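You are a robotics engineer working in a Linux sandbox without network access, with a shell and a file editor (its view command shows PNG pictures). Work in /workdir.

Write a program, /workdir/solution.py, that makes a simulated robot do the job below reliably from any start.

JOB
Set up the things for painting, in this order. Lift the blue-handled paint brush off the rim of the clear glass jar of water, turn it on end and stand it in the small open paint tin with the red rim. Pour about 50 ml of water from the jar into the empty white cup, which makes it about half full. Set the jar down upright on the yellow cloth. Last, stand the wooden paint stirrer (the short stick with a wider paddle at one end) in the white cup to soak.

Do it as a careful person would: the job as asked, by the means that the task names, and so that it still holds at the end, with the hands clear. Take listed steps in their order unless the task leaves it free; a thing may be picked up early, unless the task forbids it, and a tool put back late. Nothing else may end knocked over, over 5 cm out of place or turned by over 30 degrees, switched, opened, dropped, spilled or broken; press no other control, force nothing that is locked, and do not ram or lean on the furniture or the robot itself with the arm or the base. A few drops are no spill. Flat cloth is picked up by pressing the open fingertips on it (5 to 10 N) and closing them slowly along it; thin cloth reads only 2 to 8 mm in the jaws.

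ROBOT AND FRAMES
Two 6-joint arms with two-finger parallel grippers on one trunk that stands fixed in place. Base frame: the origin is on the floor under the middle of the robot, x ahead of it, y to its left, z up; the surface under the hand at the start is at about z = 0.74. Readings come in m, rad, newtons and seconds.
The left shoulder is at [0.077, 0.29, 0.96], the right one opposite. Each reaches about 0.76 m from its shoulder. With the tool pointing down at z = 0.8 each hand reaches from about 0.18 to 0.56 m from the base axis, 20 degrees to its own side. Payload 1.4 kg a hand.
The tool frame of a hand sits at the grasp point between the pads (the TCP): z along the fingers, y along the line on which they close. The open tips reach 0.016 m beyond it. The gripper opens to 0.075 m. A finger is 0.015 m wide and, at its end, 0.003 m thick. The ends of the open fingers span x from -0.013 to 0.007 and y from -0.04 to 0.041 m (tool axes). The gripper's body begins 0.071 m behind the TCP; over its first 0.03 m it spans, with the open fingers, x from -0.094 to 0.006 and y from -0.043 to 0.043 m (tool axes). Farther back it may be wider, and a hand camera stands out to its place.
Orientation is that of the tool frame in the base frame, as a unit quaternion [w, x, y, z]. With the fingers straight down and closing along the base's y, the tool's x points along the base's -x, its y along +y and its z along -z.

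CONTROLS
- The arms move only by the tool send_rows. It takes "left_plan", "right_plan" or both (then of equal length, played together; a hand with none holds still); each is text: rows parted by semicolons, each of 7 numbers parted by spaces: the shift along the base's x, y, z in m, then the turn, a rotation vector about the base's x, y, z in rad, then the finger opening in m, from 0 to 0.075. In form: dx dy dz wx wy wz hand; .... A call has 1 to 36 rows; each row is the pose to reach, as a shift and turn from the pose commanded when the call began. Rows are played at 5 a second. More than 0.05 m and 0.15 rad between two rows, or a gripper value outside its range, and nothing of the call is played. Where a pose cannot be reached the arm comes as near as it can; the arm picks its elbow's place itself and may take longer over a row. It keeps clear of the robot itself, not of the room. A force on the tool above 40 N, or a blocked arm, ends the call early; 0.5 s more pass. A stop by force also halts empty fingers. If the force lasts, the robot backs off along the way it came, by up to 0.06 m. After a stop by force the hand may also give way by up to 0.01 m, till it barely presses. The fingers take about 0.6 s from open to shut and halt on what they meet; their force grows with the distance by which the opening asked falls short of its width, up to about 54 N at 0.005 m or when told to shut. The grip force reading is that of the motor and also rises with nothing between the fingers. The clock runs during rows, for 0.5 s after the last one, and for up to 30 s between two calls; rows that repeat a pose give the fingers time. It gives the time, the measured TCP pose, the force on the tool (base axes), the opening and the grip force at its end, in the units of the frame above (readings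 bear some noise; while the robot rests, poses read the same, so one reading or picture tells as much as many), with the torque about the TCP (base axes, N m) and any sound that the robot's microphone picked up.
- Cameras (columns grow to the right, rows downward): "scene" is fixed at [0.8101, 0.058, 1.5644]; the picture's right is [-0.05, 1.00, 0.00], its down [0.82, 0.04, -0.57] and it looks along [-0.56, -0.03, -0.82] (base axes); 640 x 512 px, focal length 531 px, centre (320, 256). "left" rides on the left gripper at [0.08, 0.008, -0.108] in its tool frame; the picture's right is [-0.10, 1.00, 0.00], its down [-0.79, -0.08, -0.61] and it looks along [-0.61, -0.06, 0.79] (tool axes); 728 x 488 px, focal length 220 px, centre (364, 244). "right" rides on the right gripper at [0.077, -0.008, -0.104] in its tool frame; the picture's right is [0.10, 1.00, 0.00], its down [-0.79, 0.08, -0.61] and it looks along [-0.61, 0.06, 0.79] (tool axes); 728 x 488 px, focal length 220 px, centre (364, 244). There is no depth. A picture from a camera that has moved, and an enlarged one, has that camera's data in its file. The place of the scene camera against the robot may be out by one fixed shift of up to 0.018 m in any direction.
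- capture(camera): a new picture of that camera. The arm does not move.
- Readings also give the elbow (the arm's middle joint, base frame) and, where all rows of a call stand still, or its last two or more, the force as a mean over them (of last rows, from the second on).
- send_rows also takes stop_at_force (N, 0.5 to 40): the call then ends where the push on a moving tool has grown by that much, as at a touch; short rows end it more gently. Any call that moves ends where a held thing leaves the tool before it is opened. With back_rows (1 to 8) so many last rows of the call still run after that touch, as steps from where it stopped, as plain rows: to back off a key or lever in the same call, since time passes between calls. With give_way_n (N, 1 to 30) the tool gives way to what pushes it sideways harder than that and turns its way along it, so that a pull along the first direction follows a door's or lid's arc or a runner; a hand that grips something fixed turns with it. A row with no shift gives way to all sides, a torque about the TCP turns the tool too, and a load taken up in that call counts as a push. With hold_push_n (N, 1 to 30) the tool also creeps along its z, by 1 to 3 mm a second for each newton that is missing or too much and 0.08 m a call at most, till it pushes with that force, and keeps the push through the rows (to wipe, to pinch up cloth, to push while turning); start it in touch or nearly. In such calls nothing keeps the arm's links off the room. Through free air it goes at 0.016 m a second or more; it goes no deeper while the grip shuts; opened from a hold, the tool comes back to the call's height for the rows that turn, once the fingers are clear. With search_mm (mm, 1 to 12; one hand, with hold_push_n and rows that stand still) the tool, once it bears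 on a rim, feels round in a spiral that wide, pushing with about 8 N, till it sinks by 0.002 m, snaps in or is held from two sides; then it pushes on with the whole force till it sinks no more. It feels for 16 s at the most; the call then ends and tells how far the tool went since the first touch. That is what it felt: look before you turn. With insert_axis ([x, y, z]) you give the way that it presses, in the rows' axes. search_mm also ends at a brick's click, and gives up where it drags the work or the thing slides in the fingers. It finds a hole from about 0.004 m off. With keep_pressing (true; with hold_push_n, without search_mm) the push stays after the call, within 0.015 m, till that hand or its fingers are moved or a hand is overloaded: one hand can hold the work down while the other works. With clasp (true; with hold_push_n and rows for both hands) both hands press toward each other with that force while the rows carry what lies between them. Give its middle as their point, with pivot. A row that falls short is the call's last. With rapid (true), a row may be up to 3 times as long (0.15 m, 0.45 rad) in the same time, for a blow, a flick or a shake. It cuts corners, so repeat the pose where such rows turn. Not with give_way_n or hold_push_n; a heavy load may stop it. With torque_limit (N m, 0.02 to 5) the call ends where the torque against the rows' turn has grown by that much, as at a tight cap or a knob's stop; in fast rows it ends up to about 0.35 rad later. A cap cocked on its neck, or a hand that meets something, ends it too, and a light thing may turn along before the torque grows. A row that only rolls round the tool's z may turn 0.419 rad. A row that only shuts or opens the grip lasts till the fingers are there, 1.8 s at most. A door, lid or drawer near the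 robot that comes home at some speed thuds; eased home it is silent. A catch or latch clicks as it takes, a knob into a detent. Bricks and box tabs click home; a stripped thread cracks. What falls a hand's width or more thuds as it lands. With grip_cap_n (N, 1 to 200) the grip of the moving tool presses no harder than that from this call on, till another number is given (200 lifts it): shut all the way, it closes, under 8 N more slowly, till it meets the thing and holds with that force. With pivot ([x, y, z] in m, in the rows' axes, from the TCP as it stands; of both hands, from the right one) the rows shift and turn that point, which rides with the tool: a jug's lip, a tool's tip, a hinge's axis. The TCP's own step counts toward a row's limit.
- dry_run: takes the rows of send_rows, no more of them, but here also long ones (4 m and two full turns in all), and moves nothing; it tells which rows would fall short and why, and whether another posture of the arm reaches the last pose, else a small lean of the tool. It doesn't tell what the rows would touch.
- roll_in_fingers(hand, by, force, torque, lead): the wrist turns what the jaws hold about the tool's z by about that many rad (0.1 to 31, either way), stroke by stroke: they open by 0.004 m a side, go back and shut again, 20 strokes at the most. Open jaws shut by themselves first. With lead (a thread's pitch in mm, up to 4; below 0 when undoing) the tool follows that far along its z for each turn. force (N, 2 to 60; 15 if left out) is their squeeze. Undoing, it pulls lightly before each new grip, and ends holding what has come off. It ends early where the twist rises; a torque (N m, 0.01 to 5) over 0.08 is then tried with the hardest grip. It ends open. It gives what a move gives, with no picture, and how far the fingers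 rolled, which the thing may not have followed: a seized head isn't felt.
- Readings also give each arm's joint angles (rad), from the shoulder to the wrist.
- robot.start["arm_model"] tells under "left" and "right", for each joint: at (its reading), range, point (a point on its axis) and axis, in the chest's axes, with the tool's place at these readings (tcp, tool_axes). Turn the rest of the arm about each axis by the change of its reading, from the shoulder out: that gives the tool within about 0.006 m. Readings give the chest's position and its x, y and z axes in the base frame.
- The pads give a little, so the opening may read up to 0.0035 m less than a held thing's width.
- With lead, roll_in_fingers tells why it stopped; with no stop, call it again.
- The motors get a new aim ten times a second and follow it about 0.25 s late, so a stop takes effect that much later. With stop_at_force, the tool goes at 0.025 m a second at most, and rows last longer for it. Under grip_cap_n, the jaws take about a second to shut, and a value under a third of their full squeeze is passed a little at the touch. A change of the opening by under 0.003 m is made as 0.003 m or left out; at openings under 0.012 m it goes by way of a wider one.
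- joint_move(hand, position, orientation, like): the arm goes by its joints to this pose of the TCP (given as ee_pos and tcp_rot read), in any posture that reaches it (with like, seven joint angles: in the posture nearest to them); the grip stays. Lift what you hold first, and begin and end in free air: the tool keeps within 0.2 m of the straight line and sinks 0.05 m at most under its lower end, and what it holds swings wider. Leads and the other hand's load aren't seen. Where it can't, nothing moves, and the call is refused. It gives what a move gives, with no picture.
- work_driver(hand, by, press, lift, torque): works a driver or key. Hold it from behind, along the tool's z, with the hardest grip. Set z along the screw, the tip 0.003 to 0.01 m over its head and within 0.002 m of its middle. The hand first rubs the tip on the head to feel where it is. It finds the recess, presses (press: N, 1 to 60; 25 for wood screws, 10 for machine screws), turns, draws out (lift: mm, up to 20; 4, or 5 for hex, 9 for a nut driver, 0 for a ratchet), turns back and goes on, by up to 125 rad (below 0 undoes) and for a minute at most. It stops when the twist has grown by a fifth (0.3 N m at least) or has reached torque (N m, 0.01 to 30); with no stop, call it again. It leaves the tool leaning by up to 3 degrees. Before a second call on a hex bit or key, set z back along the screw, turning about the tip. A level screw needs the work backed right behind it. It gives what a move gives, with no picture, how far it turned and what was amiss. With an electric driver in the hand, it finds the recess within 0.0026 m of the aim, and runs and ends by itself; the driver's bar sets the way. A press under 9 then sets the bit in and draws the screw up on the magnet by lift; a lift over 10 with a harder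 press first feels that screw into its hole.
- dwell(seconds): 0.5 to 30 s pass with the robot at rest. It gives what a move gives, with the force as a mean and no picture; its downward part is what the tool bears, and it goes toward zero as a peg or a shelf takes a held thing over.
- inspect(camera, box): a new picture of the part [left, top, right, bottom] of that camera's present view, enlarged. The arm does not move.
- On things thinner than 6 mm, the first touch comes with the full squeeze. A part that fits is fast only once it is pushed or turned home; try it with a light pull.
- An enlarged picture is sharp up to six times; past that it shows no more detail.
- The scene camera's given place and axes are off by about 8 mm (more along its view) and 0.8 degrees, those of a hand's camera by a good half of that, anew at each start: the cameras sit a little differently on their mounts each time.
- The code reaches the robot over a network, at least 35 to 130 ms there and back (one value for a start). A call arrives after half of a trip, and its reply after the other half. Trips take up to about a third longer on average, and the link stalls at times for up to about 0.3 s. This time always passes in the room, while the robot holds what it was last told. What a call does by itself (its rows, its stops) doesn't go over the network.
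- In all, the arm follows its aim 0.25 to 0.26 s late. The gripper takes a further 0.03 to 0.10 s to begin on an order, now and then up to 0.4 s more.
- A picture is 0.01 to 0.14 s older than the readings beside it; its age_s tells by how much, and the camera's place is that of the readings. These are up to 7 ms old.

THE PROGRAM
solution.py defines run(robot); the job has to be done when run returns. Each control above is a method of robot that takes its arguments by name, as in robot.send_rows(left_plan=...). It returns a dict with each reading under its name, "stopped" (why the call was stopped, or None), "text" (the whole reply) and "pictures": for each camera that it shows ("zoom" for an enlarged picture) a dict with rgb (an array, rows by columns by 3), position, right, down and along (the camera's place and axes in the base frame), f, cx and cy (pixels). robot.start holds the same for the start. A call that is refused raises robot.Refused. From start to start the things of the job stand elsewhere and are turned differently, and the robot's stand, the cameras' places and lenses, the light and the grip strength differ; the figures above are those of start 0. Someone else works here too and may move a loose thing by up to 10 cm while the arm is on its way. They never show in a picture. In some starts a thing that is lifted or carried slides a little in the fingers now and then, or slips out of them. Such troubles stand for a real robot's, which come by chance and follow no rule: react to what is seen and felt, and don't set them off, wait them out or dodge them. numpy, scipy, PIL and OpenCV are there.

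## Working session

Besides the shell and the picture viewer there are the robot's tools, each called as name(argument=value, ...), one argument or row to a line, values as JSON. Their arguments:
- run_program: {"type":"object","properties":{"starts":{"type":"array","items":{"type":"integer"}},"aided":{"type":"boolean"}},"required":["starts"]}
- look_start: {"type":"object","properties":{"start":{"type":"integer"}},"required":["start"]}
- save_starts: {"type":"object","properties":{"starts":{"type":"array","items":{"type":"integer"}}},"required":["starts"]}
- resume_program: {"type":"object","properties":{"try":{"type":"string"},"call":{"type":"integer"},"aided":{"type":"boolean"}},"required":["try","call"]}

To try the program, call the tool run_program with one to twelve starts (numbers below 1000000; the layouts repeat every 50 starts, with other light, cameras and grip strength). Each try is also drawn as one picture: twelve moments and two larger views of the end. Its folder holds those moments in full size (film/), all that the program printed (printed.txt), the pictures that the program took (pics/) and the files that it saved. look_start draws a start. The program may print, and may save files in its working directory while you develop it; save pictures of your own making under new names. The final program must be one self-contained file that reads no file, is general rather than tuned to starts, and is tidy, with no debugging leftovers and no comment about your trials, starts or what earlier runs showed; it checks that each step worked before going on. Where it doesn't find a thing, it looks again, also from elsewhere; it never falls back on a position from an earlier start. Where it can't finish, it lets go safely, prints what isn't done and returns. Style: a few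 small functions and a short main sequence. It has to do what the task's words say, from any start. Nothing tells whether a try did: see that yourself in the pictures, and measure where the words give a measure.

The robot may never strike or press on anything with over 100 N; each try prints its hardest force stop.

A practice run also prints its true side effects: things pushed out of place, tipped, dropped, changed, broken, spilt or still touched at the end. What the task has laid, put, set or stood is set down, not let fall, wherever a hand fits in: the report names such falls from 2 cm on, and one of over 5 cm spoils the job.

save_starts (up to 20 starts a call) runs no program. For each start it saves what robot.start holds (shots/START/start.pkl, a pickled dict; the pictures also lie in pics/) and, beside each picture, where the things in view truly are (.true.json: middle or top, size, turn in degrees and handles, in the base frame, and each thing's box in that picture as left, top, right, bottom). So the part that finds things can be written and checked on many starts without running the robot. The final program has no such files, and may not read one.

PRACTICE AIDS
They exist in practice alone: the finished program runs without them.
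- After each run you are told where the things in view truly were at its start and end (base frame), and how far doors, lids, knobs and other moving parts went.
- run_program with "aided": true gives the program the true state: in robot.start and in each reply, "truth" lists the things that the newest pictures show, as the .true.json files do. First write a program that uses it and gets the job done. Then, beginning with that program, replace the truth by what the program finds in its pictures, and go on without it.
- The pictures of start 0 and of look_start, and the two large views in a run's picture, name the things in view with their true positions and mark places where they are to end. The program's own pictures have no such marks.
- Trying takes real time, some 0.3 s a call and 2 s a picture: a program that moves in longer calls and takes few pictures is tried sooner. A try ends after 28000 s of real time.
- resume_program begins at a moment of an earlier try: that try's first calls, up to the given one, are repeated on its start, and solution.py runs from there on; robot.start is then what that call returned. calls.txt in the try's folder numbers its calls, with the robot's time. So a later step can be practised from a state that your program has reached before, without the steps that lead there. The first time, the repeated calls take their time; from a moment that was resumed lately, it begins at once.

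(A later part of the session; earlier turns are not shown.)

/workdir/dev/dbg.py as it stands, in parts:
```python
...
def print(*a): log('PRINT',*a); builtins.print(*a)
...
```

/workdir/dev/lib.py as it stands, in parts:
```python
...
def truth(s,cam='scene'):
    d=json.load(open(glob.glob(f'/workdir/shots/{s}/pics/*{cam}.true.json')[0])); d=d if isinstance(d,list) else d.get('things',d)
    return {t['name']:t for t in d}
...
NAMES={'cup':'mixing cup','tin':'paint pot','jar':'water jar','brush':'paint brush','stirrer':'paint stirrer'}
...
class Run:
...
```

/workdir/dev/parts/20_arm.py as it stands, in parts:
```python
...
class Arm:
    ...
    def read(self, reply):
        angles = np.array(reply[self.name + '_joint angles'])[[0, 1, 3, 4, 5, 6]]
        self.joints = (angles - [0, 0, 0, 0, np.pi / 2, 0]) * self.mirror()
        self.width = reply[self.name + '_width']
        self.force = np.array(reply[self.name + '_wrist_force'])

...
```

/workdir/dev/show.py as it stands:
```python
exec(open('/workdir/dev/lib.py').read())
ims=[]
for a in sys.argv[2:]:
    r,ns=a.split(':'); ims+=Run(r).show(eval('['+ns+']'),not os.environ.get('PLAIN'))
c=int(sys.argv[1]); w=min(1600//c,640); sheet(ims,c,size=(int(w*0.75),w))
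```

View /workdir/dev/m0.png

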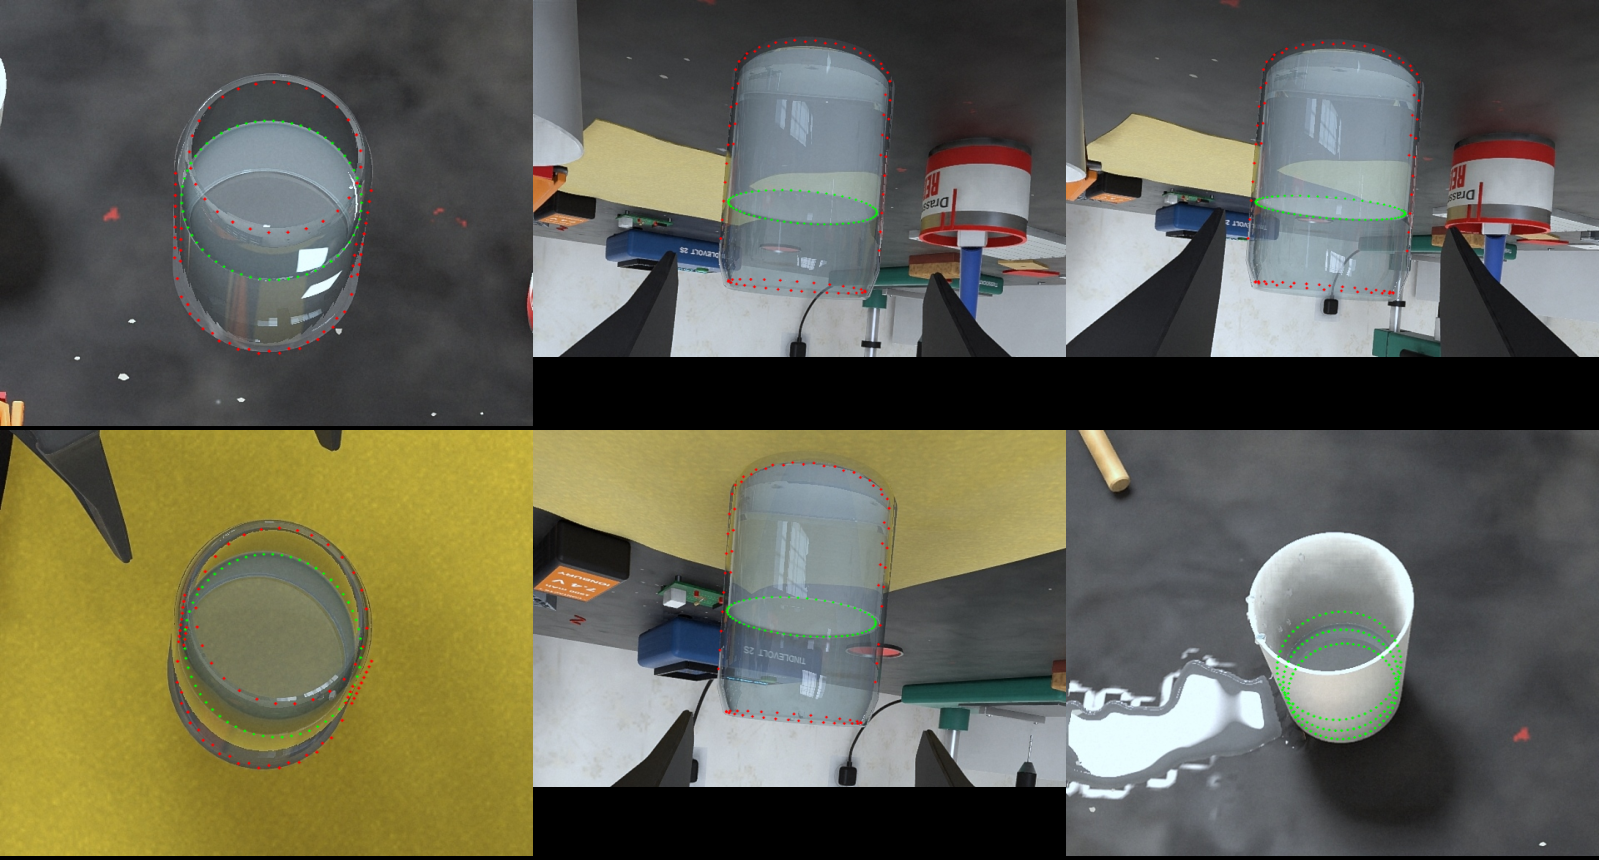

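```bash
cd /workdir/runs; grep -v "^87 " 010_start5/log.txt | cut -c1-150 | sed -n '8,32p'; echo; grep -v "^8[0-9] " 010_start16/log.txt | cut -c1-150 | sed -n '10,34p'; cd /workdir/dev; python -c "
exec(open('lib.py').read())
T=truth(0)
for k in NAMES.values(): print(T[k])
for f in Run('010_start0').fits:
    if f['shape']=='brush' and f.get('truth') and f['views'][0] in (46,90,99): print(f['truth'])
"
```

```text
88 fit brush v45 0.90/1.5 (s94/10 l72/3 r90/2) d [-0.4 2.8 -0. ] 0 tilt 90 err [-7.8 1.8 1. ] 15
88 fit brush v45 0.72/1.5 (s75/10 l62/3 r73/2) d [0.5 53.4 -0. ] 1 tilt 90 err [-7.5 52.4 1. ] 15
88 fit brush v48 0.71/1.5 (s74/10 l60/3 r72/2) d [1.1 -0.6 0. ] 1 tilt 90 err [-7.4 52.4 1. ] 15
88 fit brush v48 0.90/1.4 (s96/9 l72/3 r90/2) d [ 0.3 -50.6 0. ] 1 tilt 90 err [-7.7 2.4 1. ] 15
88 fit brush v51 0.53/1.4 (s83/9 l0/2 r0/2) d [-6.2 -4.1 0. ] 4 tilt 90 err [-25.8 52. -84. ] 15
88 fit brush v51 0.43/1.5 (s64/10 l0/2 r0/2) d [4.2 46.1 0. ] 3 tilt 90 err [-25.3 102. -84. ] 15
88 fit jar v54 0.80/1.2 (s77/8 l87/2 r87/2) d [-0.9 -1.2 0. ] 0 tilt 0 err [-7.5 2.2 0.5] 0
88 fit stirrer v60 0.91/1.3 (s91/10 r92/3) d [3.1 -0.6 0. ] 2 tilt 90 err [-6.5 1.6 0. ] 0
88 fit stirrer v60 0.68/1.3 (s67/10 r70/3) d [-0. -0.4 0. ] 1 tilt 90 err [-6.8 1.4 0. ] 0
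88 fit stirrer v62 0.17/1.5 (s21/10 l4/2 r18/2) d [-0.7 0. 0. ] 0 tilt 90 err [267. 584. 0.] 0
88 fit stirrer v62 0.18/1.5 (s22/10 l4/2 r19/2) d [5.5 0.3 0. ] 2 tilt 90 err [271.4 584.2 0. ] 0
88 fit stirrer v65 0.26/1.5 (s28/10 l16/2 r30/2) d [0.9 -4.5 0. ] 3 tilt 90 err [229.8 639.6 0. ] 0
88 fit stirrer v65 0.25/1.5 (s29/10 l13/2 r23/2) d [-19. 1.7 0. ] 3 tilt 90 err [210. 639.5 0. ] 0
88 fit tin v69 0.98/1.3 (s98/10 l97/3) d [0.1 0.4 0. ] 0 tilt 0 err [-8.2 1.4 -0.5] 0
88 fit brush v71 0.89/1.5 (s94/10 l72/3 r89/2) d [-0.3 -0.7 0. ] 0 tilt 90 err [-7.7 1.7 1. ] 15
88 fit brush v71 0.73/1.5 (s75/10 l63/3 r74/2) d [1.9 49.9 0. ] 1 tilt 90 err [-7.3 52.3 1. ] 15
88 best_stick_grasp #94 (np.float64(0.023), 'left', ([-30.4, 27.9, 102.3, 35.1, 18.7, 61. ])) (0s)
147 travel #95 ('left', ([-26.6, 20. , 95.1, 51.2, 19.8, 64.8])) (9s)
147 fit brush v74 0.82/2.2 (s93/10 l70/9 r85/2) d [3.7 -0.1 0. ] 1 tilt 90 err [-5.4 1.6 1. ] 15
147 fit brush v74 0.72/2.1 (s75/10 l69/8 r71/2) d [2.2 51.2 -0. ] 1 tilt 90 err [-6.2 52.9 1. ] 15
149 reach #99 ('left', ([1.1, -0.9, -0.2]), 'w33.9', ([0.5, 1. , 1.7])) (3s)
149 fit brush v77 0.81/2.2 (s93/10 l67/10 r85/2) d [-0. -0.1 0. ] 0 tilt 90 err [-5.4 1.5 1. ] 15
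149 fit brush v77 0.80/1.9 (s98/8 l67/9 r72/2) d [1. 51.6 0. ] 1 tilt 90 err [-6.3 53.1 1. ] 15
153 reach #103 ('left', ([0. , -0.7, 0.3]), 'w33.9', ([-0.7, 1.1, 2.2])) (4s)
155 grip #104 w8.3 (4s)

162 travel #113 ('left', ([-35.5, 3.1, 120.2, 35.2, -63.7, -67. ])) (13s)
162 fit brush v86 0.85/1.4 (s83/8 l88/7) d [1.5 -1.8 -2.9] 2 tilt 18 err [3. -0.3 -4.8] 74
162 fit tin v88 0.96/1.1 (s97/10 r91/2) d [-0.1 0.7 0. ] 0 tilt 0 err [0.2 0.2 -0.5] 0
165 reach #118 ('left', ([-0.3, -0.8, 1.7]), 'w8.1', ([0. , -0.1, 1.4])) (3s)
165 fit brush v90 0.87/1.4 (s83/8 l91/7) d [-1.4 1. -0. ] 1 tilt 16 err [2.6 0.1 -5.5] 77
165 fit tin v92 0.98/1.1 (s99/9 r93/2) d [-0.4 -0.2 0. ] 0 tilt 0 err [-0.3 -0. -0.5] 0
168 reach #123 ('left', ([0.4, -1.5, 0. ]), 'w8.1', ([0.7, -0.3, 1.6])) (4s)
170 reach #124 ('left', ([0.3, -1.2, 0.5]), 'w8.1', ([0.3, -0.2, 1.5])) (9s)
176 reach #127 ('left', ([0.3, 1.4, 2.2]), 'w8.1', ([0.8, -0.4, -2.1])) (32s)
177 grip #128 w16.3 (7s)
179 grip #129 w34.1 (3s)
181 fit tin v94 0.84/1.0 (s85/8 r80/2) d [-0.2 -0.1 0. ] 0 tilt 0 err [-0.4 -0.2 -0.5] 0
181 fit brush v96 0.12/1.8 (s10/10 l14/8) d [9.6 5.4 -6.1] 6 tilt 14 err [-48.2 -53.6 41. ] 20
181 PRINT the brush has not stayed in the tin; trying again
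181 fit tin v98 0.87/1.2 (s88/10 r79/2) d [-0.1 -0.2 0. ] 0 tilt 0 err [-0.6 -0.4 -0.5] 0
181 fit brush v103 0.46/1.6 (s64/10 l18/5 r16/1) d [7. -1.1 0. ] 3 tilt 90 err [25.1 41.7 -25. ] 20
181 fit brush v103 0.54/1.5 (s66/10 l25/3 r32/1) d [-32.9 -33.2 0. ] 2 tilt 90 err [-10.3 5.3 -25. ] 20
181 fit brush v106 0.52/1.5 (s66/10 l25/4 r29/1) d [2.9 -2.5 0. ] 1 tilt 90 err [-10.2 5.5 -25. ] 20
181 fit brush v106 0.47/1.6 (s73/9 l18/6 r17/1) d [36.8 34.6 0. ] 0 tilt 90 err [24.9 41.6 -25. ] 20
181 fit brush v109 0.37/1.8 (s66/10 l0/6 r5/2) d [-6.2 -6.1 -0. ] 0 tilt 90 err [83.8 45.9 60. ] 20
181 fit brush v109 0.36/1.8 (s66/10 l0/6 r1/2) d [-34. -32.4 -0. ] 1 tilt 90 err [56.6 19. 60. ] 20
194 travel #149 ('left', ([ 5.4, -28.1, 105.6, 74.3, -0.2, -0.8])) (6s)
194 fit brush v115 0.50/1.4 (s65/10 l15/3 r16/1) d [6.1 -1.5 0. ] 3 tilt 90 err [24.3 41.2 -25. ] 20
194 fit brush v115 0.58/1.3 (s67/10 l20/2 r43/1) d [-33.1 -34.9 0. ] 1 tilt 90 err [-11.2 4.3 -25. ] 20
194 fit brush v118 0.57/1.3 (s66/10 l20/2 r41/1) d [3. -4.1 0. ] 2 tilt 90 err [-11. 4.8 -25. ] 20
{'name': 'mixing cup', 'centre': [0.372, -0.047, 0.77], 'size': [0.054, 0.053, 0.06], 'yaw': 180.0, 'tilt': 0, 'foot_top_z': [0.74, 0.8], 'box': [257, 274, 290, 316]}
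{'name': 'paint pot', 'centre': [0.415, 0.186, 0.763], 'size': [0.054, 0.053, 0.045], 'yaw': 24.0, 'tilt': 0, 'foot_top_z': [0.74, 0.785], 'box': [397, 308, 434, 350]}
{'name': 'water jar', 'centre': [0.405, 0.07, 0.782], 'size': [0.064, 0.064, 0.085], 'yaw': -90.0, 'tilt': 0, 'foot_top_z': [0.74, 0.825], 'box': [324, 286, 365, 343]}
{'name': 'paint brush', 'centre': [0.406, 0.071, 0.83], 'size': [0.158, 0.018, 0.012], 'yaw': -90.0, 'tilt': 15, 'foot_top_z': [0.821, 0.84], 'box': [295, 293, 397, 307]}
{'name': 'paint stirrer', 'centre': [0.242, -0.168, 0.744], 'size': [0.122, 0.014, 0.008], 'yaw': -148.0, 'tilt': 0, 'foot_top_z': [0.74, 0.748], 'box': [203, 217, 234, 266]}
{'name': 'paint brush', 'centre': [0.406, 0.071, 0.83], 'size': [0.158, 0.018, 0.012], 'yaw': -90.0, 'tilt': 15, 'foot_top_z': [0.821, 0.84]}
{'name': 'paint brush', 'centre': [0.406, 0.071, 0.83], 'size': [0.158, 0.018, 0.012], 'yaw': -90.0, 'tilt': 15, 'foot_top_z': [0.821, 0.84]}
{'name': 'paint brush', 'centre': [0.431, 0.213, 0.884], 'size': [0.158, 0.018, 0.012], 'yaw': -116.0, 'tilt': 78, 'foot_top_z': [0.805, 0.963]}
{'name': 'paint brush', 'centre': [0.438, 0.216, 0.807], 'size': [0.158, 0.018, 0.012], 'yaw': -127.0, 'tilt': 44, 'foot_top_z': [0.747, 0.866]}
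```

```bash
cd /workdir/runs; grep -v "^87 " 010_start5/log.txt | cut -c1-130 | sed -n '33,42p'; cd /workdir/dev; python show.py 3 '010_start5:80,81,69'; cp m0.png m1.png;  PLAIN=1 python show.py 3 '010_start16:90,91,96'; python -c "
import cv2,numpy as np
a,b=cv2.imread('m1.png'),cv2.imread('m0.png'); cv2.imwrite('m0.png',np.vstack([a,b]))"
```

```text
157 fit tin v80 0.00/0.0 (s0/0) d [10.2 -15.6 0. ] 0 tilt 0 err [ 1.9 -14.2 -0.5] 0
157 fit tin v82 0.10/0.6 (s16/4 r2/2) d [-1.1 -0.1 0. ] 0 tilt 0 err [71.4 43.4 -0.5] 0
157 fit tin v84 0.09/1.0 (s10/10 r0/0) d [29.4 4. 0. ] 0 tilt 0 err [160.4 -8. -0.5] 0
157 fit tin v86 0.06/0.8 (s7/6 r2/2) d [ 7.2 -17.9 0. ] 0 tilt 0 err [91.7 67.6 -0.5] 0
157 fit tin v91 0.10/1.8 (s10/10 l13/5 r8/2) d [1. 0.8 0. ] 0 tilt 0 err [141. -341.2 -0.5] 0
157 fit tin v94 0.08/1.6 (s10/10 l6/3 r3/2) d [0.1 -1.9 0. ] 0 tilt 0 err [393.6 -279.4 -0.5] 0
157 fit tin v97 0.14/1.0 (s14/10 r0/0) d [-0.1 0.2 0. ] 0 tilt 0 err [345.4 196.7 -0.5] 0
169 travel #125 ('right', ([-5.7, -29.3, 105.4, 74.8, 0.3, 0.5])) (4s)
169 fit tin v99 0.00/0.0 (s0/0) d [10.2 -15.6 0. ] 0 tilt 0 err [ 1.9 -14.2 -0.5] 0
169 fit tin v101 0.11/0.6 (s17/4 r2/2) d [0.4 0. 0. ] 0 tilt 0 err [71.4 45. -0.5] 0
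```

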